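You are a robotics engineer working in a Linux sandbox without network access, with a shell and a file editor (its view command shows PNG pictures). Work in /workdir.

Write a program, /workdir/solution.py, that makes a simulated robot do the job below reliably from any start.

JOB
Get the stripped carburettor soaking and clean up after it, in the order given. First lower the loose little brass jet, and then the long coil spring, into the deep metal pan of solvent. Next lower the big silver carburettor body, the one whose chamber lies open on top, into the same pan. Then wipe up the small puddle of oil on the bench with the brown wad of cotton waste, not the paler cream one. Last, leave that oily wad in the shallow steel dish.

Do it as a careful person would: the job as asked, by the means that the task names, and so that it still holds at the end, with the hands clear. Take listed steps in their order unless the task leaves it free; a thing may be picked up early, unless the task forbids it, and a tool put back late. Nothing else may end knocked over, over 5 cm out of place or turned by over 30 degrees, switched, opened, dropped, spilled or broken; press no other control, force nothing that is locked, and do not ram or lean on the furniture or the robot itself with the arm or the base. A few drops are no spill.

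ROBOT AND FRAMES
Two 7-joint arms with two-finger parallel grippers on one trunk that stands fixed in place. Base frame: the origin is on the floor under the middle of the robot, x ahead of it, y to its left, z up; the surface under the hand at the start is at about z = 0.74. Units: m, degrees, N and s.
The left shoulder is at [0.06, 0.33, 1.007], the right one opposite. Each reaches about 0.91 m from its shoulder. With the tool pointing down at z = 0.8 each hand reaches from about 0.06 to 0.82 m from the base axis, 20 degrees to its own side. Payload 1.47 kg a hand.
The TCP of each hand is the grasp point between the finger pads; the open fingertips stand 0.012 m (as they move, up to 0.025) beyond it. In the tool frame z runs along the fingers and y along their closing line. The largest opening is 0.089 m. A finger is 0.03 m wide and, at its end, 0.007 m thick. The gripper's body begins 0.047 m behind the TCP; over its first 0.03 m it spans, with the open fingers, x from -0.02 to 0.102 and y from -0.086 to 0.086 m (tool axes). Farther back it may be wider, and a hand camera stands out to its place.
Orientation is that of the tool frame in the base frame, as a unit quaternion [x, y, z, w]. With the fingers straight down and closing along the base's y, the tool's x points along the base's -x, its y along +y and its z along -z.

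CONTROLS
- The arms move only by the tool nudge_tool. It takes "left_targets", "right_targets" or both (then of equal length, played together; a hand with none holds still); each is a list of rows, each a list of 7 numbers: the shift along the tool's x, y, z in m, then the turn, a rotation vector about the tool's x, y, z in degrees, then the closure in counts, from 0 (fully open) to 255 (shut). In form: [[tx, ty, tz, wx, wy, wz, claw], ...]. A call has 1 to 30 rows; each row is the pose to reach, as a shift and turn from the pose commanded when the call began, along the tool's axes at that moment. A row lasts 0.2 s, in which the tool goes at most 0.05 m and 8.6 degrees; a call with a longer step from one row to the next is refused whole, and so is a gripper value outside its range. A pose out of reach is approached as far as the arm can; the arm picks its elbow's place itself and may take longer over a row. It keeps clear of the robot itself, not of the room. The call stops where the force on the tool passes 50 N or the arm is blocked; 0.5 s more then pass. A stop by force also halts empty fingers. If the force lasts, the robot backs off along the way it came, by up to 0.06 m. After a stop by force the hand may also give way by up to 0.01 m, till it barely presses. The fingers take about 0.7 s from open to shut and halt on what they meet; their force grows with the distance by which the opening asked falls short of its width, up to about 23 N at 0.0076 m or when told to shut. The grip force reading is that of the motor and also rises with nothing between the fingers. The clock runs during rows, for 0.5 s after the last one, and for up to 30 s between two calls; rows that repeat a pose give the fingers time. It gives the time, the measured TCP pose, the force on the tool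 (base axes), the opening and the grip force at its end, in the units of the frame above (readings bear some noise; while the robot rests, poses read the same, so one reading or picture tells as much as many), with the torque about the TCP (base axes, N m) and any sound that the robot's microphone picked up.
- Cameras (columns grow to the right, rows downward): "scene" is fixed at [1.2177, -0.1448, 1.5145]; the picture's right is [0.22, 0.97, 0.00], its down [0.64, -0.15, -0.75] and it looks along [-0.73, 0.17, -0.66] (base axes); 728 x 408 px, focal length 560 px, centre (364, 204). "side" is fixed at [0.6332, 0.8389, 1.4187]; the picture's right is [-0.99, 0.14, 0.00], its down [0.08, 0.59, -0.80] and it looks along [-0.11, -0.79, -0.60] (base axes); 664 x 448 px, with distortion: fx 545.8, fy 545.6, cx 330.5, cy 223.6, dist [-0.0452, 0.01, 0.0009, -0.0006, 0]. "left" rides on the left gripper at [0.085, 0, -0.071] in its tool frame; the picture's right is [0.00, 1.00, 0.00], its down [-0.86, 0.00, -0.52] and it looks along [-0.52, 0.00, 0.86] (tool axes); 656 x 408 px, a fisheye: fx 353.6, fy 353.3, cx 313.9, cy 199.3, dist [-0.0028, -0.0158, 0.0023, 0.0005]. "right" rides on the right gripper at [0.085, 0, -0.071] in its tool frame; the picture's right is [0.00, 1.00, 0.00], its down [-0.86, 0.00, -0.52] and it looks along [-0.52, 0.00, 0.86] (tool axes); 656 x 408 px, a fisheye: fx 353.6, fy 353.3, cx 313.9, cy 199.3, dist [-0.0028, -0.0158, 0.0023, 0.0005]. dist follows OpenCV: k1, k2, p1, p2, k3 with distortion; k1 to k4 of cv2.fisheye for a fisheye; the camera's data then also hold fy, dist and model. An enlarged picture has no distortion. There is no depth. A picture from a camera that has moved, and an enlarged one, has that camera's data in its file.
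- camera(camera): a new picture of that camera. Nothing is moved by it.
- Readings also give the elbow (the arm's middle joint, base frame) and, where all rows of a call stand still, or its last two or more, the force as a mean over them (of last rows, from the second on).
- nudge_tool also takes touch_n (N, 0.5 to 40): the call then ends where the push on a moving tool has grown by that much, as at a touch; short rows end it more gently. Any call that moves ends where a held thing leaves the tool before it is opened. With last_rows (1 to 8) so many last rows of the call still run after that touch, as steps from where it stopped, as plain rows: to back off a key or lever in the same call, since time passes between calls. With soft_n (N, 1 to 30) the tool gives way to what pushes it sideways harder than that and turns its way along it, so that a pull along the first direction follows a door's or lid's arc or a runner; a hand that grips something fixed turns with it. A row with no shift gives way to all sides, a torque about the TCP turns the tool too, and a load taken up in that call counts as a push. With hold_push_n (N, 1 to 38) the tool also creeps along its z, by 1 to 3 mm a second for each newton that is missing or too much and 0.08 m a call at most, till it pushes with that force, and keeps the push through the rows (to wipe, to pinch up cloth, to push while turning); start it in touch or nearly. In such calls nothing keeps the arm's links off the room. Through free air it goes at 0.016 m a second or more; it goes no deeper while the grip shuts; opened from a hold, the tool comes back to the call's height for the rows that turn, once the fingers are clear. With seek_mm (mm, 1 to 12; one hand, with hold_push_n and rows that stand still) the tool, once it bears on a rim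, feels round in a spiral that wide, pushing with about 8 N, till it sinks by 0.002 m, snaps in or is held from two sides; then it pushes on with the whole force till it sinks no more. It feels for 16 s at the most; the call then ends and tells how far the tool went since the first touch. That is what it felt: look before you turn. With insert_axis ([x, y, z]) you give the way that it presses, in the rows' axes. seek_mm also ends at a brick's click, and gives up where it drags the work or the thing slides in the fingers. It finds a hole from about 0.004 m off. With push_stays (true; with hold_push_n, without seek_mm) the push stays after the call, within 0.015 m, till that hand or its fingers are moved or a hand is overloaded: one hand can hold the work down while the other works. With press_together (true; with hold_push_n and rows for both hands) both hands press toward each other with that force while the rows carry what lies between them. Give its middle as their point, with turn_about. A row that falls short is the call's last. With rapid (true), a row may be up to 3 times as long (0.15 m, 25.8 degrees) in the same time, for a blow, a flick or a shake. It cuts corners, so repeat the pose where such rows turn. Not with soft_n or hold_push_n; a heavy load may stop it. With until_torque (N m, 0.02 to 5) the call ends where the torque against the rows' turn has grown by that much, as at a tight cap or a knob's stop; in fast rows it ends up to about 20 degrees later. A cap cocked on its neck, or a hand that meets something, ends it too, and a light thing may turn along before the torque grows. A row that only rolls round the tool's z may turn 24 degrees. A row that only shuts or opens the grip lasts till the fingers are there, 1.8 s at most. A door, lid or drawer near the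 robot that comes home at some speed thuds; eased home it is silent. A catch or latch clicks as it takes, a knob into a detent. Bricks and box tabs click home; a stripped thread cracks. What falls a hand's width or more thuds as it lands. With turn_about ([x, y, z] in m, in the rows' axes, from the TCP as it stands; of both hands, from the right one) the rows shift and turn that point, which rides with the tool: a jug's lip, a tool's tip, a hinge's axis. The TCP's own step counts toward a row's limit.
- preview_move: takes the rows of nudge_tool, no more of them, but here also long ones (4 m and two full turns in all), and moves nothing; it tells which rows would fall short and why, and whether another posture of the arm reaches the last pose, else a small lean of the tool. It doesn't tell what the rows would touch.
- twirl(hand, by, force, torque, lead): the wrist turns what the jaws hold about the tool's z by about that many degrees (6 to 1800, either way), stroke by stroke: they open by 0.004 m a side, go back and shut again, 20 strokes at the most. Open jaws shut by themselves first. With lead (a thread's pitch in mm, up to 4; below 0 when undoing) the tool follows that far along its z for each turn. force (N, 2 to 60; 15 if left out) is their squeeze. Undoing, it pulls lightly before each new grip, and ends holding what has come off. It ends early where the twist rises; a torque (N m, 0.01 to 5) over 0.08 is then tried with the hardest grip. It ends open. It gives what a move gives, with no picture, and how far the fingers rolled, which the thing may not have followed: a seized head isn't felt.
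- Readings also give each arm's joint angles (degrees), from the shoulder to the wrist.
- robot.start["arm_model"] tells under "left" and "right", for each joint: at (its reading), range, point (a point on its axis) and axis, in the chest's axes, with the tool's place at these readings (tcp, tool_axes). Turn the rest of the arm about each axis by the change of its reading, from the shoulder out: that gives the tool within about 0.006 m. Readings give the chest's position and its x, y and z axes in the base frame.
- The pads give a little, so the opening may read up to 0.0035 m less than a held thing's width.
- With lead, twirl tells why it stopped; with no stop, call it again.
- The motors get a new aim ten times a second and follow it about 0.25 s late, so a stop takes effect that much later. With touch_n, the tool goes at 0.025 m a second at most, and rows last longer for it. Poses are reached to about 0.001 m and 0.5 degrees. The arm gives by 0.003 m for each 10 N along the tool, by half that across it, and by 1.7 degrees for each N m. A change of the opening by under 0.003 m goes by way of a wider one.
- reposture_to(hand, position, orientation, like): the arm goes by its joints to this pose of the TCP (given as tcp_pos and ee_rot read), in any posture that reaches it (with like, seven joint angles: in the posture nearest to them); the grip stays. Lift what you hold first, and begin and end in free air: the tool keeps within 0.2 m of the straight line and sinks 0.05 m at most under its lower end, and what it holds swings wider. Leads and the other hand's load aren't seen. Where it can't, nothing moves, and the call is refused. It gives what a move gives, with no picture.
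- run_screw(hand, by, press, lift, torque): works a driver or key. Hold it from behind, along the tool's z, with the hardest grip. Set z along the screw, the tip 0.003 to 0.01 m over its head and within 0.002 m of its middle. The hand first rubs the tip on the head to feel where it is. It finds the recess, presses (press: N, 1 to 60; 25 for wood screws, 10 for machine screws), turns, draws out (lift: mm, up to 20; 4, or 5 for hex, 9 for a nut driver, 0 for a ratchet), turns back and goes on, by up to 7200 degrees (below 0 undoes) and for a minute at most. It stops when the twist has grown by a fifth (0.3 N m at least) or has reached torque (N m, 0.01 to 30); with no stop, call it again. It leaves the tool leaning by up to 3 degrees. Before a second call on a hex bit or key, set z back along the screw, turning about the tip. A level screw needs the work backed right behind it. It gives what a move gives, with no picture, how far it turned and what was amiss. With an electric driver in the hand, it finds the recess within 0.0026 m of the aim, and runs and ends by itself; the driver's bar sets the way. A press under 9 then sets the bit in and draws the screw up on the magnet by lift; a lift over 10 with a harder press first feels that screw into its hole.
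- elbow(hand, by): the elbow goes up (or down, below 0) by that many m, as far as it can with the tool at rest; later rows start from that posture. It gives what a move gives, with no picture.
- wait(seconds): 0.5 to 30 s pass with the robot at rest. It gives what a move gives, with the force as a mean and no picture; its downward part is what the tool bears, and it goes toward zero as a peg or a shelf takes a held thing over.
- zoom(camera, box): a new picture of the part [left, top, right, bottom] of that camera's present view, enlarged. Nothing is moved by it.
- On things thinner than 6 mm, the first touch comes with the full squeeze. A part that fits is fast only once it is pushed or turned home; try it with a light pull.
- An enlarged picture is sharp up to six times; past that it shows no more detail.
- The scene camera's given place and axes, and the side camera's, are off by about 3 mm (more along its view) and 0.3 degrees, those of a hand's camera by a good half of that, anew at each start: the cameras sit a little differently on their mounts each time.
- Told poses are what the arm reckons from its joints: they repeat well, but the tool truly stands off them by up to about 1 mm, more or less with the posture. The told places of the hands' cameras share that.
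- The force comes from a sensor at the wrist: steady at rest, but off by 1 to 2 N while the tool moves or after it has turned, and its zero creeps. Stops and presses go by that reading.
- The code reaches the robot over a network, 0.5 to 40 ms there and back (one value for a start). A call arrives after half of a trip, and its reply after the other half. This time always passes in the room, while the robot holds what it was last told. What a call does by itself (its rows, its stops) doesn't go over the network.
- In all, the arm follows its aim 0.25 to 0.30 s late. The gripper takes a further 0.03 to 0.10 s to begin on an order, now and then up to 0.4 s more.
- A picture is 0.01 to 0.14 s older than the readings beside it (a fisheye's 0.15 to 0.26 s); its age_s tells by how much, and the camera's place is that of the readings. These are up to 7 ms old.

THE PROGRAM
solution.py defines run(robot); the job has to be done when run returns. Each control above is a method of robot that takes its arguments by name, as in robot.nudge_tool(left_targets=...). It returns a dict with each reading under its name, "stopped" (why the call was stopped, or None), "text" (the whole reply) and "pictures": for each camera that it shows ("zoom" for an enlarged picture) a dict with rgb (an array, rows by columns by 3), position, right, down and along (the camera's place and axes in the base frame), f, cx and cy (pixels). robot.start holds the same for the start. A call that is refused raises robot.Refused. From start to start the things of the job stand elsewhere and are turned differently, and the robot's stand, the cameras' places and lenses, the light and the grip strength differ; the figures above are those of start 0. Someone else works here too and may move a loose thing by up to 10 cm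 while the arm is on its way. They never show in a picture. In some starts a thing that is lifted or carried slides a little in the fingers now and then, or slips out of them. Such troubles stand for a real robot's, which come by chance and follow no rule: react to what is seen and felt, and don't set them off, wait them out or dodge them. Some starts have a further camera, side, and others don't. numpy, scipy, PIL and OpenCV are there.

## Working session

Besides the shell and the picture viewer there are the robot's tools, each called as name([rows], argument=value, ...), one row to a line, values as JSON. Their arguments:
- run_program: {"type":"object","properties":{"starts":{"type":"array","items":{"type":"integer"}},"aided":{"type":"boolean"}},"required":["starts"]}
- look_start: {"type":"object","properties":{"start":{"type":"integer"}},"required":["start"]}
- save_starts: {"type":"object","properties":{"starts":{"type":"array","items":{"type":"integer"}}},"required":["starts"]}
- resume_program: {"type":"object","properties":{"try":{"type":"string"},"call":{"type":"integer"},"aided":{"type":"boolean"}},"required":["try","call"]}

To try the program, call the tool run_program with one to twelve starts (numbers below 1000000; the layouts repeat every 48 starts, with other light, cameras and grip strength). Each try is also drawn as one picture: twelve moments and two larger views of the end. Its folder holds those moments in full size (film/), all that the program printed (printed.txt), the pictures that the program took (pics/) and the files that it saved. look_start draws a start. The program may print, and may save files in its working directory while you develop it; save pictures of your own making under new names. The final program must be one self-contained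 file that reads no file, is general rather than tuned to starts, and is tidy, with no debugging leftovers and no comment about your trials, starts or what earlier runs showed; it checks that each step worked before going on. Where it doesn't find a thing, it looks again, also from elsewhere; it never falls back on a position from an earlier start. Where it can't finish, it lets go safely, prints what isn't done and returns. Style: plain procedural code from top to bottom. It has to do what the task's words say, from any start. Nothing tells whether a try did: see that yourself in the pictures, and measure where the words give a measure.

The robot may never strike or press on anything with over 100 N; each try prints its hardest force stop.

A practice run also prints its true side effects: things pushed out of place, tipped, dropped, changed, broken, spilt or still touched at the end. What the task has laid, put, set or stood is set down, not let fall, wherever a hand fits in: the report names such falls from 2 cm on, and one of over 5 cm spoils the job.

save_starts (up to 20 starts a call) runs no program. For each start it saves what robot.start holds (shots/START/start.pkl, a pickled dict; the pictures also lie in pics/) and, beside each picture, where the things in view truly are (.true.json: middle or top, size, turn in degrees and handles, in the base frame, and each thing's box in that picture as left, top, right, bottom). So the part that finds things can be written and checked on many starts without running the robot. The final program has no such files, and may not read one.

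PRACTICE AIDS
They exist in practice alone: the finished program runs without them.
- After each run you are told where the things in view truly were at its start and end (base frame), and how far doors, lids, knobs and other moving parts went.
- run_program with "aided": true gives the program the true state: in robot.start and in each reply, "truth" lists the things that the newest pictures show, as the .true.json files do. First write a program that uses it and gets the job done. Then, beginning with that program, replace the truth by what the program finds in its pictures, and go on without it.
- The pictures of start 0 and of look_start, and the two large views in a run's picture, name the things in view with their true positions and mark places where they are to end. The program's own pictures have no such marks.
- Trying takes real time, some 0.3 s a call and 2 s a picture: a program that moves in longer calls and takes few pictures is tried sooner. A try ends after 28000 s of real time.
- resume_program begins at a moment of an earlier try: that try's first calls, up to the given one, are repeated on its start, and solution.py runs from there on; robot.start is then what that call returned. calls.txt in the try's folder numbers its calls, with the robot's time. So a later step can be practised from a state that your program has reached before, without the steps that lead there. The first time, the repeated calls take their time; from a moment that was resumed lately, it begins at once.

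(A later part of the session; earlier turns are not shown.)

View /workdir/dev/m.png

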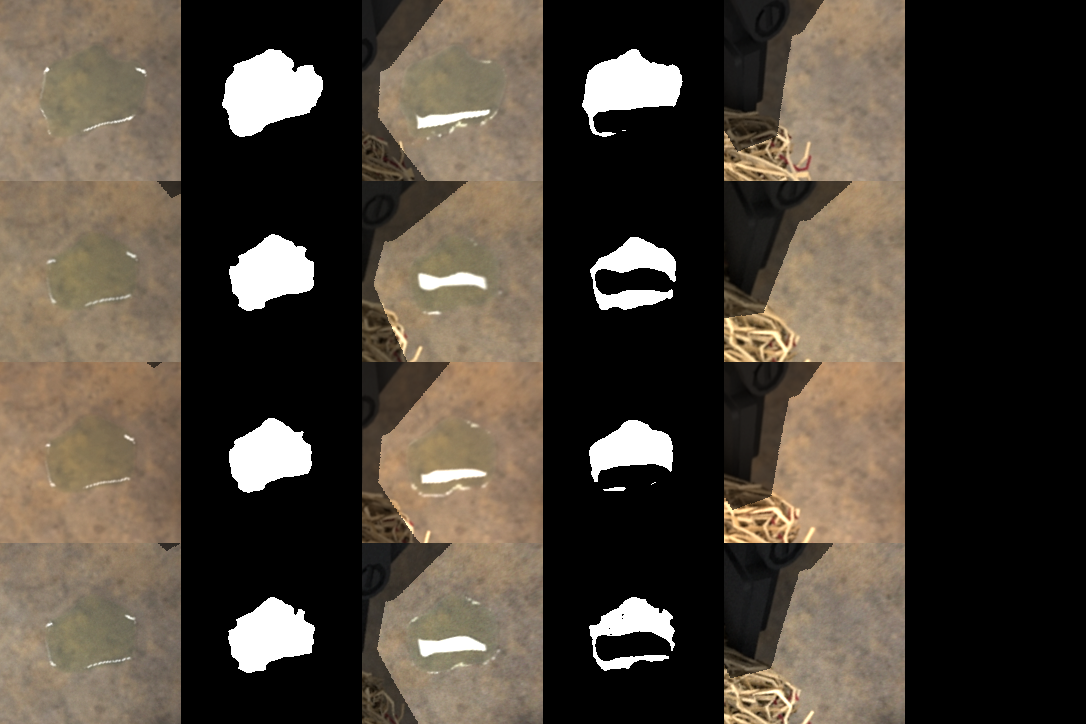

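```bash
cd /workdir; cat dev/build.sh; wc -l dev/src/*; cat dev/src/a_motion.py
```

```text
#!/bin/bash
# usage: build.sh [final | extra files]
cd /workdir
if [ "$1" = final ]; then cat dev/src/*.py > solution.py; else cat dev/src/*.py dev/hooks.py "$@" > solution.py; fi
python3 -c "import solution" && wc -l solution.py
  233 dev/src/a_motion.py
  316 dev/src/b_vision.py
   64 dev/src/c_find.py
  227 dev/src/d_carb.py
  365 dev/src/e_steps.py
 1205 total
"""Soaks the jet, the spring and the carburettor in the pan, wipes up the oil and leaves the wad in the dish.

Lengths are in metres and angles in degrees, in the base frame. A pose is a pair (position, rotation).
"""
import itertools

import cv2
import numpy as np
from scipy import ndimage, signal, spatial
from scipy.spatial.transform import Rotation as Rot

BENCH, BENCH_FRONT = 0.74, 0.26
PAN_FLOOR, SOLVENT_TOP, PAN_RIM, PAN_RADIUS = 0.744, 0.81, 0.842, 0.096
DISH_RIM, DISH_RADIUS = 0.782, 0.073
FLANGE_TOP = 0.817
MID_BENCH = np.array([0.58, -0.18])

SAFE_HEIGHT = 0.90
REACH = 0.64
PARKING = {"left": np.array([0.40, 0.55, 0.98]), "right": np.array([0.40, -0.52, 0.98])}
OTHER_HAND = {"left": "right", "right": "left"}
CAMERA_ON_TOOL = np.array([0.085, 0.0, -0.071])
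CAMERA_TILT = 31
UP = np.array([0.0, 0.0, 1.0])
FLIP = Rot.from_quat([0, 1, 0, 0])

OPENINGS = [0.0, 0.0056, 0.0157, 0.0269, 0.0368, 0.0536, 0.072, 0.0888]
COUNTS = [255, 235, 210, 180, 150, 100, 50, 0]
TIP_LENGTHS = [0.0246, 0.0251, 0.0255, 0.0253, 0.0246, 0.0224, 0.0185, 0.013]
WIDE = OPENINGS[-1]

state = {}          # the newest readings
claw = {}           # the opening last asked of each hand
closed_at = {}      # the pose in which each hand last closed
mount_error = {}    # how far each hand's camera sits from its told place
places = {}         # name -> (xy, yaw) where a thing was last seen
overview = []       # the pictures of the newest survey of the bench


# ---------------------------------------------------------------- geometry

def first(items):
    return items[0]


def unit(angle):
    return np.array([np.cos(np.radians(angle)), np.sin(np.radians(angle))])


def heading(v):
    return np.degrees(np.arctan2(v[1], v[0]))


def wrap(angle, period=360.0):
    return (angle + period / 2) % period - period / 2


def at(xy, z):
    return np.array([xy[0], xy[1], z])


def apart(a, b):
    return np.hypot(a[0] - b[0], a[1] - b[1])


def about_z(angle):
    return Rot.from_euler("z", angle, degrees=True)


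def tool_rot(yaw, lean=(0.0, 0.0)):
    """Fingers down, the camera toward the heading yaw, then the fingertips swung along the level vector lean."""
    return Rot.from_rotvec([lean[1], -lean[0], 0.0], degrees=True) * about_z(yaw + 180) * FLIP


def yaw_and_lean(hand, pos, rot):
    z = rot.apply(UP)
    lean = unit(heading(z)) * np.degrees(np.arccos(np.clip(-z[2], -1, 1)))
    yaw = heading((rot.inv() * tool_rot(0, lean)).apply([1, 0, 0]))
    return outward(hand, pos) + wrap(yaw - outward(hand, pos)), lean


# ---------------------------------------------------------------- the arms

def note(reply):
    state.update({key: value for key, value in reply.items() if key != "pictures"})


def tcp(hand):
    return np.array(state[hand + "_tcp_pos"])


def tool(hand):
    return Rot.from_quat(state[hand + "_ee_rot"])


def width(hand):
    return state[hand + "_grip_width"]


def holding(hand, least=0.002):
    """Whether the fingers squeeze something thicker than that."""
    return width(hand) > least and state[hand + "_grasp_force"] > 1.2


def shoulder(hand):
    return np.array(state["chest position"]) + state["arm_model"][hand]["point"][0]


def outward(hand, xy):
    return heading(np.asarray(xy)[:2] - shoulder(hand)[:2])


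def tip_length(opening):
    return np.interp(opening, OPENINGS, TIP_LENGTHS)


def stretch(hand, pos, rot):
    """Distance from the shoulder to the wrist that this pose needs."""
    z = rot.apply(UP)
    d = pos - 0.247 * z - shoulder(hand)
    return np.hypot(d @ z, np.linalg.norm(np.cross(d, z)) - 0.076)


def drawn_in(hand, pos, rot):
    """The position, drawn toward the shoulder as far as is needed to reach it."""
    while stretch(hand, pos, rot) > REACH and apart(pos, shoulder(hand)) > 0.3:
        pos = pos - at(unit(outward(hand, pos)) * 0.003, 0)
    return pos


def hand_outline(pos, rot, opening):
    """Points along the edges of the gripper and its camera."""
    half, tip = opening / 2, tip_length(opening)
    link = [np.interp(opening, [0, 0.054, WIDE], values) for values in ([0.05, 0.073, 0.086], [-0.035, -0.053, -0.071])]
    side = np.array([(0.015, half + 0.008, tip), (0.015, half + 0.015, tip - 0.042), (0.008, *link),
                     (0.025, 0.05, -0.047), (0.04, 0.052, -0.165), (0.05, 0.05, -0.25)])
    camera = np.array([(0.04, 0.015, -0.135), (0.075, 0.015, -0.08), (0.093, 0.015, -0.066), (0.112, 0.015, -0.09)])
    plug = np.array([(-0.03, 0.018, -0.084), (-0.058, 0.018, -0.084), (-0.058, 0.018, -0.13)])
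    edges = [edge * [1, y, 1] for edge in (side, side * [-1, 1, 1], camera, plug) for y in (1, -1)]
    return pos + rot.apply(np.vstack([np.linspace(edge[:-1], edge[1:], 8).reshape(-1, 3) for edge in edges]))


def wall_gap(points, name, radius, rim):
    """Least distance of the points from the wall of a round vessel."""
    if name not in places:
        return np.inf
    beside = abs(apart(points.T, places[name][0]) - radius) - 0.003
    return np.hypot(np.maximum(beside, 0), np.maximum(points[:, 2] - rim, 0)).min()


def carburettor_gap(points):
    """Least distance of the points from a ball round the carburettor."""
    if "carburettor" not in places:
        return np.inf
    return np.linalg.norm(points - at(places["carburettor"][0], BENCH + 0.045), axis=1).min() - 0.06


def usable(hand, pos, rot, opening):
    """Whether the arm reaches the pose with the hand clear of the bench, the pan and the dish."""
    if stretch(hand, pos + 0.02 * UP, rot) > REACH or abs(yaw_and_lean(hand, pos, rot)[0] - outward(hand, pos)) > 125:
        return False
    points = hand_outline(pos, rot, opening)
    return (points[:, 2].min() > BENCH - 0.001 and wall_gap(points, "pan", PAN_RADIUS, PAN_RIM) > 0.008
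            and wall_gap(points, "dish", DISH_RADIUS, DISH_RIM) > 0.005)


def play(robot, hand, poses, **options):
    """Takes the hand through the poses; False if something stopped it."""
    grip = int(np.interp(claw[hand], OPENINGS, COUNTS))
    for begin in range(0, len(poses), 30):
        start, back = tcp(hand), tool(hand).inv()
        rows = [[*back.apply(pos - start).tolist(), *(back * rot).as_rotvec(degrees=True).tolist(), grip]
                for pos, rot in poses[begin:begin + 30]]
        note(robot.nudge_tool(**{hand + "_targets": rows}, **options))
        if state["stopped"]:
            return False
    return True


def move(robot, hand, pos, rot=None, step=0.04, **options):
    """Moves in a straight line, turning the way round that suits the wrist, and comes to rest."""
    start = tcp(hand)
    yaw0, lean0 = yaw_and_lean(hand, start, tool(hand))
    yaw1, lean1 = (yaw0, lean0) if rot is None else yaw_and_lean(hand, pos, rot)
    swing = np.hypot(yaw1 - yaw0, apart(lean0, lean1))
    count = int(np.ceil(max(1, np.linalg.norm(pos - start) / step, swing / min(7.0, 350 * step))))
    shares = [*np.arange(1, count + 1) / count, 1.0]
    poses = [(start + (pos - start) * s, tool_rot(yaw0 + (yaw1 - yaw0) * s, lean0 + (lean1 - lean0) * s)) for s in shares]
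    return play(robot, hand, poses, **options)


def set_grip(robot, hand, opening):
    if opening < claw[hand]:
        closed_at[hand] = tcp(hand), tool(hand)
    claw[hand] = opening
    play(robot, hand, [(tcp(hand), tool(hand))] * 2)


def rise(robot, hand):
    """Lifts the hand straight up to where it passes over everything."""
    if tcp(hand)[2] > SAFE_HEIGHT - 0.01:
        return True
    return (move(robot, hand, at(tcp(hand), min(tcp(hand)[2] + 0.06, SAFE_HEIGHT)), step=0.015)
            and move(robot, hand, drawn_in(hand, at(tcp(hand), SAFE_HEIGHT), tool(hand)), step=0.02))


def park(robot, hand):
    if np.linalg.norm(tcp(hand) - PARKING[hand]) > 0.02:
        rise(robot, hand)
        move(robot, hand, PARKING[hand], tool_rot(outward(hand, PARKING[hand])))


def travel(robot, hand, pos, rot):
    """Goes up, across and, feeling its way, down to the pose, once the other hand has made room."""
    park(robot, OTHER_HAND[hand])
    high = drawn_in(hand, at(pos, max(pos[2], SAFE_HEIGHT)), rot)
    return (rise(robot, hand) and move(robot, hand, high, rot)
            and (pos[2] >= SAFE_HEIGHT or move(robot, hand, pos, rot, step=0.005, touch_n=5)))


def square_up(robot, hand):
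    """Parks the open hand, if it can with the elbow up and the wrist in the middle of its range."""
    pos = PARKING[hand] + 0.07 * UP
    swivel = np.sign(state["arm_model"][hand]["axis"][0][2]) * outward(hand, pos)
    try:
        note(robot.reposture_to(hand=hand, position=pos.tolist(), like=[float(swivel), -10.0, 0.0, 120.0, 0.0, 70.0, 0.0],
                                orientation=tool_rot(outward(hand, pos)).as_quat().tolist()))
    except robot.Refused:
        print("The", hand, "arm keeps its posture.")
    claw[hand] = WIDE
    park(robot, hand)
```

```bash
cd /workdir; cat dev/src/b_vision.py dev/src/c_find.py
```

```text
# ---------------------------------------------------------------- pictures

def project(pic, points):
    """Pixel columns and rows of points; far outside the picture for points that are not in front."""
    d = np.asarray(points, "f4") - np.float32(pic["position"])
    x, y, z = (d @ np.float32(pic[axis]) for axis in ("right", "down", "along"))
    if pic.get("model") == "fisheye":
        r = np.maximum(np.hypot(x, y), 1e-9)
        t = np.arctan2(r, z)
        scale = t * np.polyval(np.float32([*pic["dist"][::-1], 1]), t * t) / r
    else:
        scale = 1 / np.maximum(z, 1e-6)
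    scale = np.where(z > 0.01, scale, 1e3)
    return pic["cx"] - 0.5 + pic["f"] * x * scale, pic["cy"] - 0.5 + pic.get("fy", pic["f"]) * y * scale


def hide(pic, points):
    """The picture with the convex body that these points span marked as not in view."""
    free = pic["rgba"][..., 3].copy()
    pixels = np.clip(np.stack(project(pic, points), -1), -5000, 5000)
    cv2.fillConvexPoly(free, cv2.convexHull(pixels.astype(np.int32)), 0)
    return dict(pic, rgba=np.dstack([pic["rgb"], free]))


def hide_pan(pic):
    return hide(pic, [at(places["pan"][0] + unit(angle) * (PAN_RADIUS + 0.005), z)
                      for angle in range(0, 360, 15) for z in (BENCH, PAN_RIM)])


def hide_fingers(pic, opening):
    half, tip, (pos, rot) = opening / 2, tip_length(opening), pic["tool"]
    finger = [(y, z) for y in (half - 0.002, half + 0.015) for z in (tip + 0.002, tip - 0.045)]
    link = [(half - 0.002, tip - 0.04), (half + 0.018, tip - 0.04), (0.0, -0.047), (0.053 + 0.4 * opening, -0.035 - 0.35 * opening)]
    for side, part in itertools.product((1, -1), (finger, link)):
        pic = hide(pic, pos + rot.apply([(x, side * y, z) for y, z in part for x in (-0.016, 0.016)]))
    return pic


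def prepared(pic, hand):
    """The picture with its camera where it truly sits on the hand, and a fourth channel for what is in view."""
    position = np.array(pic["position"]) + tool(hand).apply(mount_error.get(hand, np.zeros(3)))
    rgba = np.dstack([pic["rgb"], np.full(pic["rgb"].shape[:2], 255, np.uint8)])
    return dict(pic, position=position, rgba=rgba, hand=hand, tool=(tcp(hand), tool(hand)))


def snap(robot, hand):
    pic = hide_fingers(prepared(robot.camera(camera=hand)["pictures"][hand], hand), width(hand))
    if holding(hand, 0.02):
        pic = hide(pic, tcp(hand) + tool(hand).apply(list(itertools.product((-0.07, 0.07), (-0.035, 0.035), (0, 0.03)))))
    return pic


def look(robot, hand, xy, height):
    """A picture of the place from a camera at that height, as nearly over it as the arm and a bulky load allow."""
    rise(robot, hand)
    if not holding(hand):
        claw[hand] = WIDE
    if holding(hand, 0.02):
        xy = min((xy + unit(outward(hand, xy) + side) * 0.18 for side in (90, -90)), key=lambda aside: apart(aside, MID_BENCH))
    way, distance = outward(hand, xy), apart(xy, shoulder(hand))
    beyond = np.clip(distance - np.clip(distance, 0.36, 0.8), -0.12, 0.15)
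    rot = tool_rot(way, unit(way) * (CAMERA_TILT + heading([height - BENCH, beyond])))
    over = shoulder(hand)[:2] + unit(way) * np.clip(distance - beyond, 0.36, 0.9)
    travel(robot, hand, at(over, height) - rot.apply(CAMERA_ON_TOOL), rot)
    return snap(robot, hand)


def grid(half, res):
    steps = np.arange(-round(half / res), round(half / res) + 1, dtype="f4") * res
    return np.meshgrid(steps, steps, indexing="ij")


def turned_grid(half, res, yaw):
    x, y = grid(half, res)
    c, s = np.float32(unit(yaw))
    return x * c + y * s, y * c - x * s


def disc(radius, res):
    return np.uint8(np.hypot(*grid(radius, res)) <= radius)


def sample(pic, points):
    """Log brightness, redness and olive tint at the points, and which of them are in view."""
    u, v = project(pic, points)
    rgba = cv2.remap(pic["rgba"], u.astype("f4"), v.astype("f4"), cv2.INTER_LINEAR)
    r, g, b = np.moveaxis(np.log(rgba[..., :3].astype("f4") + 8), -1, 0)
    return (r + g + b) / 3, r - g, (r + g) / 2 - b - 1.6 * (r - g), rgba[..., 3] == 255


def camera_offset(pics):
    """How far a hand's camera sits from its told place, in the tool frame, going by the wide open fingertips."""
    right, down = (axis.reshape(-1, 1, 1) for axis in grid(0.008, 0.00025))
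    shifts = right * [0, 1, 0] + down * [-0.857, 0, -0.515]
    found = []
    for side in (1, -1):
        edge = np.vstack([np.linspace([0.0135, 0.047, 0.012], [0.0135, 0.051, 0.012], 8),
                          np.linspace([-0.01, WIDE / 2, 0.011], [0.01, WIDE / 2, 0.011], 8)]) * [1, side, 1] - shifts
        across = np.repeat([[0.0005, 0, 0.0003], [0, -0.0005 * side, 0]], 8, axis=0)
        score = 0
        for pic in pics:
            pos, rot = pic["tool"]
            outside, inside = (sample(pic, pos + (edge + step) @ rot.as_matrix().T)[0] for step in (across, -across))
            score += np.clip(outside - inside, -0.5, 0.5).mean(1)
        found.append(shifts[np.argmax(score), 0])
    return np.mean(found, 0)


def level_points(centre, half, z, res):
    x, y = grid(half, res)
    return np.stack([x + np.float32(centre[0]), y + np.float32(centre[1]), np.full_like(x, z)], -1)


def top_view(pic, centre, half, z, res):
    """The picture laid onto the level plane z, rows along x; its colours are relative to the bench's."""
    points = level_points(centre, half, z, res)
    *layers, seen = sample(pic, points)
    seen &= apart(points.T, pic["position"]).T < 1.6 * (pic["position"][2] - z)
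    *wide, known = sample(pic, level_points((max(centre[0], BENCH_FRONT + 0.25), centre[1]), 0.25, BENCH, 0.005))
    usual = [np.median(layer[known]) if known.any() else 0 for layer in wide]
    return *((layer - level) * seen for layer, level in zip(layers, usual)), seen


def blur(image, sigma):
    return cv2.GaussianBlur(np.float32(image), (0, 0), sigma)


def mean_over(image, shape):
    """At each cell, the mean of the image round it, weighted by the shape."""
    weights = shape[::-1, ::-1] / abs(shape).sum()
    return signal.fftconvolve(np.float32(image), weights.astype("c8" if np.iscomplexobj(shape) else "f4"), "same")


def detail(light, seen, sigma):
    return (light - blur(light, sigma) / (blur(seen, sigma) + 1e-6)) * seen


def peak(score, centre, half, res):
    """The highest score within the square of that half width, and its place."""
    cells, middle = round(half / res), len(score) // 2
    score = score[middle - cells:middle + cells + 1, middle - cells:middle + cells + 1]
    index = np.unravel_index(np.argmax(score), score.shape)
    return float(score[index]), np.asarray(centre)[:2] + (np.array(index) - cells) * res


def best_turn(score_at, centre, half, res, period, step):
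    """Best (score, xy, yaw) over all turns, first in coarse steps and then in finer ones."""
    hits = [(*peak(score_at(yaw), centre, half, res), yaw) for yaw in np.arange(0, period, step)]
    for finer in (step / 2, step / 4, step / 8):
        best = max(hits, key=first)[2]
        hits += [(*peak(score_at(yaw), centre, half, res), yaw) for yaw in (best - finer, best + finer)]
    return max(hits, key=first)


def patch_at(mask, centre, res, xy):
    """Places of the cells in the connected patch of a top view that lies nearest to xy."""
    labels = cv2.connectedComponents(np.uint8(mask))[1][mask > 0]
    cells = np.asarray(centre)[:2] + (np.argwhere(mask) - len(mask) // 2) * res
    return cells[labels == labels[np.argmin(apart(cells.T, xy))]] if len(cells) else cells


# ---------------------------------------------------------------- recognising things
# Each spot function searches a square of a picture and gives (score, xy, yaw); a score of 1 or more is convincing.

def ring_score(light, seen, radius, res):
    """How much of the visible part of a circle of that radius follows an edge."""
    dx, dy = np.gradient(blur(light, 0.8))
    inside = cv2.erode(np.uint8(seen), np.ones((7, 7)))
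    weight = inside / (dx * dx + dy * dy + 0.03 ** 2)
    x, y = grid(radius + 0.008, res)
    ring, angle = np.exp(-((np.hypot(x, y) - radius) / 0.003) ** 2), 2 * np.arctan2(y, x)
    fit = mean_over(weight * (dx * dx - dy * dy), ring * np.cos(angle)) + mean_over(weight * 2 * dx * dy, ring * np.sin(angle))
    return fit * 2 / np.pi / np.maximum(mean_over(inside, ring), 0.4)


def spot_pan(pic, centre, half):
    res = 0.0015
    light, _, olive, seen = top_view(pic, centre, half + 0.105, PAN_RIM, res)
    solvent = mean_over(olive > 0.12, disc(0.09, res))
    score = ring_score(light, seen, PAN_RADIUS, res) * np.clip(solvent / 0.05, 0.3, 1)
    return *peak(score / 0.45, centre, half, res), 0.0


def spot_dish(pic, centre, half):
    res = 0.0015
    light, _, _, seen = top_view(pic, centre, half + 0.085, DISH_RIM, res)
    return *peak(ring_score(light, seen, DISH_RADIUS, res) / 0.48, centre, half, res), 0.0


def bar_and_margin(yaw, length, breadth, gap, res):
    along, across = map(abs, turned_grid(length / 2 + 4 * gap, res, yaw))
    beyond = np.maximum(along - length / 2, across - breadth / 2)
    return beyond < 0, (beyond > gap) & (beyond < 4 * gap)


def spot_jet(pic, centre, half):
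    """A short brass bar with nothing much round it."""
    res = 0.001 if half < 0.15 else 0.002
    light, red, olive, seen = top_view(pic, centre, half + 0.035, BENCH + 0.0035, res)
    around = abs(np.hypot(*grid(0.03, res)) - 0.024) < 0.006
    busy = mean_over(np.maximum(abs(detail(light, seen, 0.003 / res)) - 0.06, 0), around)
    plain = np.exp(-(busy / 0.04) ** 2 - np.maximum(mean_over(light, around) - 0.4, 0) / 0.2)
    tint = np.clip(olive, 0, 0.4)
    brass = tint * np.exp(-((red - 0.08) / 0.13) ** 4 - (np.maximum(olive - 0.45, 0) / 0.1) ** 2)

    def score_at(yaw):
        body, margin = bar_and_margin(yaw, 0.028, 0.006, 0.002, res)
        return (mean_over(brass, body) - mean_over(tint, margin)) * plain / 0.15
    return best_turn(score_at, centre, half, res, 180, 20)


def spot_spring(pic, centre, half, z=BENCH + 0.008):
    """A long bar of evenly spaced stripes that is not print on paper."""
    res, pitch = 0.002, 0.0043
    light, red, _, seen = top_view(pic, centre, round(half + 0.05, 2), z, res / 2)
    fine = np.clip(detail(light, seen, 2), -0.25, 0.25)
    bare = 1 - mean_over(((light > 0.4) & (red < -0.08))[::2, ::2], disc(0.04, res))

    def score_at(yaw):
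        along, across = turned_grid(0.012, res / 2, yaw)
        stripes = np.exp(2j * np.pi * along / pitch - (along / 0.007) ** 2 - (across / 0.0015) ** 2)
        coils = abs(mean_over(fine, stripes)[::2, ::2]) * np.pi / 2
        body, margin = bar_and_margin(yaw, 0.072, 0.014, 0.004, res)
        return (mean_over(np.minimum(coils, 0.12), body) - 1.5 * mean_over(coils, margin)) * bare / 0.04
    return best_turn(score_at, centre, half, res, 180, 15)


def flange_pattern(yaw, res):
    """Expected brightness and redness of the open chamber's flange with its shreds of gasket, and the band they cover."""
    x, y = (1000 * axis for axis in turned_grid(0.036, res, yaw))
    opening = np.hypot(np.maximum(abs(x) - 15.7, 0), np.maximum(abs(y) - 14.7, 0)) - 8
    outline = np.minimum(np.maximum(abs(x) - 28.6, abs(y) - 27.5), np.hypot(abs(x) - 26.2, abs(y) - 24.9) - 4.8)
    shreds = [(-26.2, 9, 2.3, 8.7), (26.2, -6, 2.3, 8.7), (4, 25.1, 8.7, 2.3), (-8, -25.1, 8.7, 2.3), (10, -25.1, 8.7, 2.3)]
    gasket = np.min([np.hypot((x - a) / c, (y - b) / d) for a, b, c, d in shreds], 0) < 1
    face = (opening > 0) & (outline < 0)
    band = (opening > -4) & (outline < 3)
    light, red = np.float32(face & ~gasket), np.float32(gasket)
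    return (light - light[band].mean()) * band, (red - red[face].mean()) * face, band


def spot_flange(pic, centre, half):
    res = 0.0007
    light, red, _, _ = top_view(pic, centre, half + 0.037, FLANGE_TOP, res)

    def score_at(yaw):
        bright, gasket, band = flange_pattern(yaw, res)
        spread = np.sqrt(np.maximum(mean_over(light ** 2, band) - mean_over(light, band) ** 2, 0))
        return (mean_over(light, bright) / (spread + 0.1) + mean_over(np.clip(red, -0.2, 0.2), gasket) / 0.25) / 0.7
    return best_turn(score_at, centre, half, res, 360, 10)


def spot_carburettor(pic, centre, half):
    """A compact jumble of bright and dark grey, however the body lies."""
    res = 0.002
    light, red, _, seen = top_view(pic, centre, half + 0.09, BENCH + 0.05, res)
    contrast = np.sqrt(blur(detail(light, seen, 3) ** 2, 1.5))
    jumble = np.clip(contrast / 0.2 - 0.5, 0, 1) * (blur(red, 1.5) < -0.02) * (blur(light, 4) < 0.8)
    around = np.hypot(*grid(0.09, res))
    score = mean_over(jumble, around < 0.045) - 0.7 * mean_over(jumble, (around > 0.07) & (around < 0.09))
    return *peak(score / 0.4, centre, half, res), 0.0


def spot_wad(pic, centre, half):
    res = 0.001
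    light, red, olive, seen = top_view(pic, centre, half + 0.08, BENCH + 0.022, res)
    threads = blur(np.minimum(abs(detail(light, seen, 2)), 0.2), 3) > 0.04
    brown = (blur(red, 4) > -0.06) & (blur(olive, 4) > 0.02) & (blur(light, 6) < 0.7)
    tangle = cv2.morphologyEx(np.uint8(threads & brown), cv2.MORPH_CLOSE, disc(0.004, res))
    tangle = cv2.morphologyEx(np.uint8(ndimage.binary_fill_holes(tangle)) & brown, cv2.MORPH_OPEN, disc(0.01, res))
    cells = patch_at(tangle, centre, res, peak(blur(tangle, 20), centre, half, res)[1])
    if len(cells) < 3:
        return 0.0, np.asarray(centre)[:2], 0.0
    return len(cells) * res ** 2 / 0.003, cells.mean(0), heading(np.linalg.eigh(np.cov(cells.T))[1][:, 1])


def oil_mask(pic, centre, half, res):
    """Smooth cells with the olive tint of oil on the bench."""
    light, red, olive, seen = top_view(pic, centre, half, BENCH, res)
    olive = blur(olive, 0.002 / res)
    smooth = blur(abs(detail(light, seen, 0.002 / res)), 0.002 / res) < 0.04
    return np.uint8((olive > 0.075) & (olive < 0.28) & (red < 0) & (light < 0.4) & smooth & seen)


def spot_puddle(pic, centre, half):
    res = 0.002
    oil = oil_mask(pic, centre, half + 0.09, res)
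    around = np.hypot(*grid(0.09, res))
    score = mean_over(oil, around < 0.04) - 2 * mean_over(oil, (around > 0.07) & (around < 0.09))
    return *peak(score / 0.35, centre, half, res), 0.0


def shows_in_pan(pic, name):
    """Whether a picture from over the pan shows the jet, the spring or the carburettor in the solvent."""
    pan, res = places["pan"][0], 0.001
    if name == "spring":
        return any(score > 0.7 and apart(xy, pan) < PAN_RADIUS
                   for score, xy, _ in (spot_spring(pic, pan, 0.09, z) for z in (SOLVENT_TOP, PAN_FLOOR + 0.008)))
    if name == "carburettor":
        light, _, olive, _ = top_view(pic, pan, 0.05, 0.8, res)
        return np.mean(((olive < 0.15) & (light < 0.6))[disc(0.05, res) > 0]) > 0.35
    _, red, olive, seen = top_view(pic, pan, 0.1, PAN_FLOOR, res)
    redder, floor = detail(red, seen, 8) * (olive > 0.1), np.hypot(*grid(0.1, res)) < 0.085

    def score_at(yaw):
        body, margin = bar_and_margin(yaw, 0.028, 0.006, 0.002, res)
        return (mean_over(redder, body) - mean_over(redder, margin)) * floor
    return best_turn(score_at, pan, 0.085, res, 180, 20)[0] > 0.036


def spot(name, pic, centre, half):
    """Searches for the named thing; for low things, only outside the pan."""
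    finders = {"pan": spot_pan, "dish": spot_dish, "jet": spot_jet, "spring": spot_spring,
               "carburettor": spot_carburettor, "wad": spot_wad, "puddle": spot_puddle}
    return finders[name](pic if name in ("pan", "carburettor") else hide_pan(pic), centre, half)


# ---------------------------------------------------------------- finding things

SURVEYS = [[("right", (0.40, -0.22)), ("right", (0.68, -0.18)), ("left", (0.76, 0.20)), ("left", (0.57, 0.28)), ("left", (0.33, 0.13))],
           [("right", (0.30, -0.05)), ("right", (0.55, -0.42)), ("right", (0.84, -0.10)), ("left", (0.56, 0.02)),
            ("left", (0.86, 0.30)), ("left", (0.62, 0.52)), ("left", (0.32, 0.36))]]


def survey(robot, viewpoints):
    overview[:] = [look(robot, hand, xy, 1.10) for hand, xy in viewpoints]


def viewer(hand, xy):
    """This hand, unless the other is better placed to look there."""
    return hand if apart(xy, shoulder(hand)) < 0.9 and apart(xy, PARKING[OTHER_HAND[hand]]) > 0.3 else OTHER_HAND[hand]


def confirm(robot, hand, name, guess):
    """Looks from close above the guess and notes the thing's place if it is there or near by."""
    for _ in range(3):
        pic = look(robot, viewer(hand, guess), guess, 1.06 if name == "pan" else 1.02)
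        score, xy, yaw = spot(name, pic, guess, 0.12)
        if score >= 1 and apart(xy, guess) < 0.03:
            places[name] = xy, yaw
            return True
        if score < 0.6 or apart(xy, guess) < 0.01:
            break
        guess = xy
    return False


def locate(robot, hand, name):
    """Finds a thing: where it was last seen, else where the survey suggests it, else in new surveys."""
    if name in places and confirm(robot, hand, name, places[name][0]):
        return True
    for viewpoints in (None, *SURVEYS):
        if viewpoints:
            survey(robot, viewpoints)
        hits = sorted((spot(name, pic, pic["position"], 0.3) for pic in overview), key=first, reverse=True)
        for index, (score, xy, _) in enumerate(hits):
            new = all(apart(xy, earlier[1]) > 0.06 for earlier in hits[:index])
            if new and score > 0.5 and confirm(robot, hand, name, xy):
                return True
    return False


def hover(robot, hand, name, plan):
    """Holds the hand at the first of the two poses that plan(xy, yaw) gives for a thing, and sees that it is still there.

    Gives the second pose, or None if the thing is lost or out of reach or the hand was stopped.
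    """
    unmoved = False
    for _ in range(4):
        place, poses = places[name][0], plan(*places[name])
        if poses is None or not travel(robot, hand, *poses[0]):
            return None
        score, xy, _ = spot(name, snap(robot, hand), place, 0.03)
        if unmoved or (score > 0.6 and apart(xy, place) < (0.025 if name == "wad" else 0.008)):
            return poses[1]
        if not locate(robot, hand, name):
            return None
        unmoved = apart(places[name][0], place) < 0.003
    return None
```

```bash
cd /workdir; cat dev/src/d_carb.py
```

```text
# ---------------------------------------------------------------- how the carburettor lies
# In the body's frame z is up when it stands, x runs from the bell mouth to the spigot, and the origin is its middle.

BASE_TO_MIDDLE = np.array([0.006, -0.002, 0.043])
METAL, BLACK, BRASS, BARE = range(4)
LAYER = 0.003
CANVAS_HALF, CANVAS_LEVEL = 0.09, 0.80


def carburettor_model(step):
    """Points on the body's surface, step mm apart: their places, their colours and whether they bear a squeeze."""
    x, y, z = np.mgrid[-46:60:step, -55:48:step, 0.5 - step:93:step]

    def rod(along, low, high, u, v, radius):
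        return (along >= low) & (along <= high) & (np.hypot(u, v) <= radius)

    def box(x0, x1, y0, y1, z0, z1):
        return (x >= x0) & (x <= x1) & (y >= y0) & (y <= y1) & (z >= z0) & (z <= z1)

    dome = rod(z, 0, 21, x, y, np.interp(z, [4, 4.1, 13, 21], [34, 31, 28, 20])) & ~rod(z, 0, 15, x, y, 30 - z / 2)
    lugs = rod(z, 0, 12, x + 24, y - 25, 4.7) | rod(z, 0, 12, x - 24, y + 25, 4.7)
    barrel = rod(x, -44.5, 55, y, z - 44, np.interp(x, [-41, -40, -18, 17], [25, 23, 20, 18.5])) | box(-15, 17, -20, 20, 20, 60)
    bore = rod(x, -45, 56, y, z - 44, np.interp(x, [-44, -18], [21.5, 13]))
    chamber = box(-26, 26, -25, 25, 60, 72) | box(-28.6, 28.6, -27.4, 27.4, 72, 77) | rod(z, 67, 77, abs(x) - 26.2, abs(y) - 24.9, 4.8)
    valve = rod(y, 20, 34, x + 9, z - 39.5, 14.5) | rod(y, 20, 41, x + 9, z - 39.5, 10)
    casting = (dome | lugs | barrel | chamber | valve) & ~bore & ~box(-23.7, 23.7, -22.7, 22.7, 62, 78)
    sensor = rod(y, 20, 40, x - 30, z - 43, 13.3) | box(40, 57, 25, 39, 36, 51) | box(24, 36, 21, 26, 23, 62)
    posts = rod(z, 60, 85, x, y, 5.3) | rod(z, 60, 83, x + 20, abs(y) - 8, 1.5) | rod(z, 0, 14, x - 33, y + 37, 2)
    linkage = box(14, 39, -42, -22, 12, 14) | box(22, 48, -44, -38, 36, 55) | rod(z, 55, 87, x - 43, y + 25.5, 2.5 + 2.7 * (z > 76))
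    knobs = rod(y, -53, -43, x - 0.5, z - 53, 6.8) | rod(y, -37, -20, x - 28, z - 43, 8)
    brass = (rod(z, 60, 90, x - 13, y, 3) | rod(z, 60, 89, x - 19, y - 13, 1.8) | rod(y, 26, 45, x + 4, z - 68, 3.3)
             | rod(x, -41, -26, abs(y) - 8.5, z - 67, 2.3) | rod(y, -43, -20, x - 0.5, z - 53, 1.8) | rod(x, 27, 27 + step, y, z - 44, 13))
    solid = casting | sensor | posts | linkage | knobs | brass
    skin = solid & ~ndimage.binary_erosion(solid)
    colours = np.select([brass, sensor | knobs], [BRASS, BLACK], METAL)
    return np.float32(np.stack([x, y, z], -1)[skin] / 1000 - BASE_TO_MIDDLE), colours[skin], (casting | sensor)[skin]


def even_turns():
    """Turns spread evenly over all the ways that a thing can lie."""
    z = np.linspace(-1, 1, 90)
    ups = np.stack([*unit(137.5 * np.arange(len(z))) * np.sqrt(1 - z * z), z], -1)
    return [about_z(yaw) * Rot.align_vectors([UP], [up])[0] for up in ups for yaw in range(0, 360, 15)]


def resting(points, xy, rot):
    return at(xy, BENCH - (points @ np.float32(rot.as_matrix()[2])).min()), rot


def misfit_table(pics, centre):
    """For each height and colour, how much worse than bare bench it explains each mm of the first picture's top view."""
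    eye, canvas = np.float32(pics[0]["position"]), level_points(centre, CANVAS_HALF, CANVAS_LEVEL, 0.001)
    heights = []
    for z in np.arange(BENCH, BENCH + 0.14, LAYER):
        views = [sample(pic, eye + (canvas - eye) * np.float32((eye[2] - z) / (eye[2] - CANVAS_LEVEL))) for pic in pics]
        own, *others = [detail(light, seen, 3) for light, _, _, seen in views]
        clashes = [np.where(view[3], np.minimum(abs(other - own), 0.1), 0.1) for other, view in zip(others, views[1:])]
        heights.append(blur(np.sort(clashes, 0)[:-1].mean(0), 0.7))
    heights = np.array(heights) / (blur(np.std(heights, 0), 1) + 0.01)
    light, red, olive, seen = top_view(pics[0], centre, CANVAS_HALF, CANVAS_LEVEL, 0.001)
    grey = np.clip((-red - 0.02) / 0.05, -1, 1)
    black = np.clip((-red - 0.08) / 0.12, 0, 1) * np.clip((0.1 - light) / 0.3, 0, 1)
    brass = blur(np.clip((olive - 0.12) / 0.15, 0, 1) * (red > -0.1), 1)
    colours = np.array([-0.7 * grey, 0.6 - 2 * black, 0.4 - 4 * brass, 0 * grey])
    table = ((heights - heights[0])[:, None] + colours) * cv2.erode(np.uint8(seen), disc(0.006, 0.001))
    return table.reshape(-1, *seen.shape)


def drawn(model, pose, eye, centre, res):
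    """The row of the misfit table that the model, in this pose, gives to each cell of the top view."""
    points = model[0] @ np.float32(pose[1].as_matrix().T) + np.float32(pose[0])
    on_canvas = eye[:2] + (points[:, :2] - eye[:2]) * (eye[2] - CANVAS_LEVEL) / (eye[2] - points[:, 2:])
    size = 2 * round(CANVAS_HALF / res) + 1
    cells = np.clip((on_canvas - centre) / res + size / 2, 0, size - 1).astype(int) @ [size, 1]
    rows = np.full(size * size, BARE)
    np.maximum.at(rows, cells, np.round((points[:, 2] - BENCH) / LAYER).astype(int) * 4 + model[1])
    return rows


def fit_carburettor(pics, centre):
    """The pose in which the model best explains a few pictures from above."""
    eye, table = pics[0]["position"], misfit_table(pics, centre)
    rough, fine = carburettor_model(2.5), carburettor_model(1.5)
    rough_table, fine_table = (ndimage.gaussian_filter(table, (0, 0.4 * mm, 0.4 * mm))[:, ::mm, ::mm].copy() for mm in (3, 2))
    size, guesses = rough_table.shape[1], []
    shifts = np.add.outer(np.arange(-9, 10) * size, np.arange(-9, 10))
    for rot in even_turns():
        rows = drawn(rough, resting(rough[0], centre, rot), eye, centre, 0.003)
        cells = np.flatnonzero(rows != BARE)
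        misfits = rough_table.take(rows[cells] * size * size + cells + shifts[..., None], mode="clip").sum(-1)
        guesses.append((*peak(-misfits, centre, 0.027, 0.003), rot))

    def rated(pos, rot):
        rows = drawn(fine, (pos, rot), eye, centre, 0.002)
        afloat = (pos[2] - resting(fine[0], pos, rot)[0][2]) / 0.001
        return -fine_table.take(rows * len(rows) + np.arange(len(rows))).sum() - 2 * afloat ** 2, pos, rot

    def refined(fit, scales):
        for scale, step in itertools.product(scales, np.vstack([np.eye(6), -np.eye(6)])):
            turn = Rot.from_rotvec(step[3:] * 6 * scale, degrees=True)
            fit = max(fit, rated(fit[1] + step[:3] * 0.003 * scale, turn * fit[2]), key=first)
        return fit
    fits = [refined(rated(*resting(fine[0], xy, rot)), (1, 1, 0.5)) for _, xy, rot in sorted(guesses, key=first)[-16:]]
    return max((refined(fit, (1, 0.5, 0.5, 0.25, 0.25)) for fit in sorted(fits, key=first)[-4:]), key=first)[1:]


# ---------------------------------------------------------------- how to hold the carburettor
# A grip is a dict: its pose, the way back out of it in the tool frame, the opening to come with,
# the width that it should find, and whether it is firm enough to carry the body over the pan's rim.

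OPEN_BENCH = np.array([0.55, 0.12])
LOW_LIFT, HIGH_LIFT = 0.012, 0.13


def flange_grips(xy, yaw):
    """Grips on the standing body, best first: the lower corners of the leaning fingers dip beside the flange."""
    firm = itertools.product((0,), (40, 35, 45, 30), (0, 180), (True,))
    loose = itertools.product((0, -8, 8, -15, 15), (45, 52, 60), (0, 180, -90, 90), (False,))
    grips = []
    for twist, lean, side, is_firm in (*firm, *loose):
        corner = at(xy, BENCH) + about_z(yaw).apply([0.005, 0, 0.061] if side % 180 == 0 else [0, 0.005, 0.070])
        rot = tool_rot(yaw + side + twist, unit(yaw + side + twist) * lean)
        grips.append(dict(pose=(corner + rot.apply([0.015, 0, -tip_length(0.055)]), rot), back=rot.inv().apply(0.045 * UP),
                          opening=0.072 if is_firm else 0.08, width=0.056, firm=is_firm))
    return grips


def grips_in_turn(points, sturdy, rot):
    """(unsteadiness, fingertips' place, depth, width) of the ways to close, in that turn of the tool, on sturdy points."""
    res, half = 0.002, 40
    local = rot.inv().apply(points)
    cells = (np.round(local[:, ::2] / res).astype(int) + half).T
    any_part, sturdy_part = np.full((2, 2, 2 * half, 2 * half), -1.0)
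    for side, sign in enumerate((1, -1)):
        np.maximum.at(any_part[side], tuple(cells), sign * local[:, 1])
        np.maximum.at(sturdy_part[side], tuple(cells[:, sturdy]), sign * local[sturdy, 1])
    top, found = cells[1].min(), []
    for x, tip in itertools.product(range(half - 14, half + 15, 2), range(top + 6, top + 28, 2)):
        swept = any_part[:, x - 9:x + 10, :tip + 2].max((1, 2))
        pads = sturdy_part[:, x - 6:x + 7, :tip - 2]
        reach = pads.max((1, 2))
        wedge = (swept - reach).max()
        if reach.sum() < 0.02 or swept.sum() > WIDE - 0.009 or wedge > 0.0016:
            continue
        near, far = (np.argwhere(pad > most - 0.002) + [x - 6 - half, -half] for pad, most in zip(pads, reach))
        skew = spatial.distance.cdist(near, far).min() * res
        (along, deep), across = (near.mean(0) + far.mean(0)) / 2 * res, (reach[0] - reach[1]) / 2
        lever = np.hypot(*rot.apply([along, across, deep])[:2])
        off_pad = abs(along - (x - half) * res) + max(0, deep + 0.012 - (tip - half) * res)
        found.append((0.7 * lever + 8 * wedge + 3 * skew + off_pad, rot.apply([(x - half) * res, across, (tip - half) * res]), (tip - top) * res, reach.sum()))
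    return found


def model_grips(middle, turn):
    """Grips on the body however it lies, steadiest first. They close across one of its three axes."""
    points, _, sturdy = carburettor_model(1)
    points, rated = turn.apply(points), []
    for angle, axis in itertools.product(range(0, 360, 15), range(3)):
        closing = turn.apply(np.roll(at(unit(angle), 0), axis))
        slope = np.degrees(np.arcsin(min(abs(closing[2]), 1)))
        if slope > 30 or (angle % 90 == 0 and angle % 180):
            continue
        upright = Rot.align_vectors([closing, -UP], [[0, 1, 0], UP], weights=[np.inf, 1])[0]
        for lean in range(-45, 46, 15):
            rot = upright * Rot.from_euler("y", lean, degrees=True)
            for cost, tips, depth, girth in sorted(grips_in_turn(points, sturdy, rot), key=first)[:1]:
                grip = dict(pose=(middle + tips - rot.apply(UP) * tip_length(girth), rot), back=-(depth + 0.01) * UP,
                            opening=min(WIDE, girth + 0.024), width=girth)
                rated.append((cost + (slope + abs(lean)) / 6000, grip))
    rated.sort(key=first)
    return [dict(grip, firm=cost < max(0.03, rated[0][0] + 0.01)) for cost, grip in rated if cost < 0.06]


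def moved(pose, centre, goal, turn=0):
    """The pose after what it belongs to has been turned about the vertical and taken from centre to goal."""
    return at(goal, 0) + about_z(turn).apply(pose[0] - at(centre, 0)), about_z(turn) * pose[1]


def backed_out(pose, back):
    return pose[0] + pose[1].apply(back), pose[1]


def fits(hand, grip, pose, lift=0):
    """Whether the hand can take this grip, or leave it, at that pose, and can lift it so high."""
    return all(usable(hand, *other, grip["opening"]) for other in (pose, backed_out(pose, grip["back"]), (pose[0] + lift * UP, pose[1])))


def free_way(start, goal):
    """Whether the carburettor can pass low over the bench from start to goal."""
    rooms = {"pan": 0.175, "dish": 0.15, "wad": 0.14}
    for name in rooms.keys() & places.keys():
        gaps = apart(np.linspace(start[:2], goal, 12).T, places[name][0])
        if gaps.min() < min(rooms[name], gaps[0] - 0.002) or gaps[-1] < rooms[name]:
            return False
    return True


def pose_in_pan(grip, centre):
    """The left hand's pose when it has set the body down in the pan: turned as little as may be, else straightened."""
    pan, (pos, rot) = places["pan"][0], grip["pose"]
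    bed = at(pan - unit(outward("left", pan) + 30) * 0.008, centre[2] + PAN_FLOOR - BENCH)
    turns = [about_z(turn) * start for start in (rot, tool_rot(yaw_and_lean("left", pos, rot)[0])) for turn in sorted(range(-180, 180, 15), key=abs)]
    poses = ((bed + (turn * rot.inv()).apply(pos - centre), turn) for turn in turns)
    return next((pose for pose in poses if fits("left", grip, pose, HIGH_LIFT - 0.02)), None)


def plan_carry(centre, grips):
    """(hand, grip, pose beside the pan, pose in the pan); the last is None if the body must first be fetched nearer."""
    firm = [(grip, inside) for grip in grips if grip["firm"] and (inside := pose_in_pan(grip, centre))]
    stops = [centre[:2]] + [places["pan"][0] + unit(angle) * 0.185 for angle in range(0, 360, 10)]
    stops = sorted((xy for xy in stops if free_way(centre, xy)), key=lambda xy: apart(xy, OPEN_BENCH))
    for grip, inside in firm:
        for stop in stops if fits("left", grip, grip["pose"]) else ():
            if fits("left", grip, moved(grip["pose"], centre, stop), HIGH_LIFT - 0.02):
                return "left", grip, moved(grip["pose"], centre, stop), inside
    shifts = sorted(itertools.product(np.arange(0, 0.3, 0.03), range(-60, 61, 15), (0, -30, 30, -60, 60)),
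                    key=lambda shift: shift[0] + abs(shift[1]) / 1500 + abs(shift[2]) / 6000)
    goals = [(centre[:2] + unit(heading(OPEN_BENCH - centre[:2]) + bend) * distance, turn) for distance, turn, bend in shifts]
    goals = [(xy, turn) for xy, turn in goals if free_way(centre, xy)
             and any(fits("left", grip, moved(grip["pose"], centre, xy + unit(outward("left", xy)) * 0.012, turn)) for grip, _ in firm[:8])]
    for hand, grip in itertools.product(("left", "right"), grips):
        for xy, turn in goals if fits(hand, grip, grip["pose"]) else ():
            if fits(hand, grip, moved(grip["pose"], centre, xy, turn)):
                return hand, grip, moved(grip["pose"], centre, xy, turn), None
    return None
```

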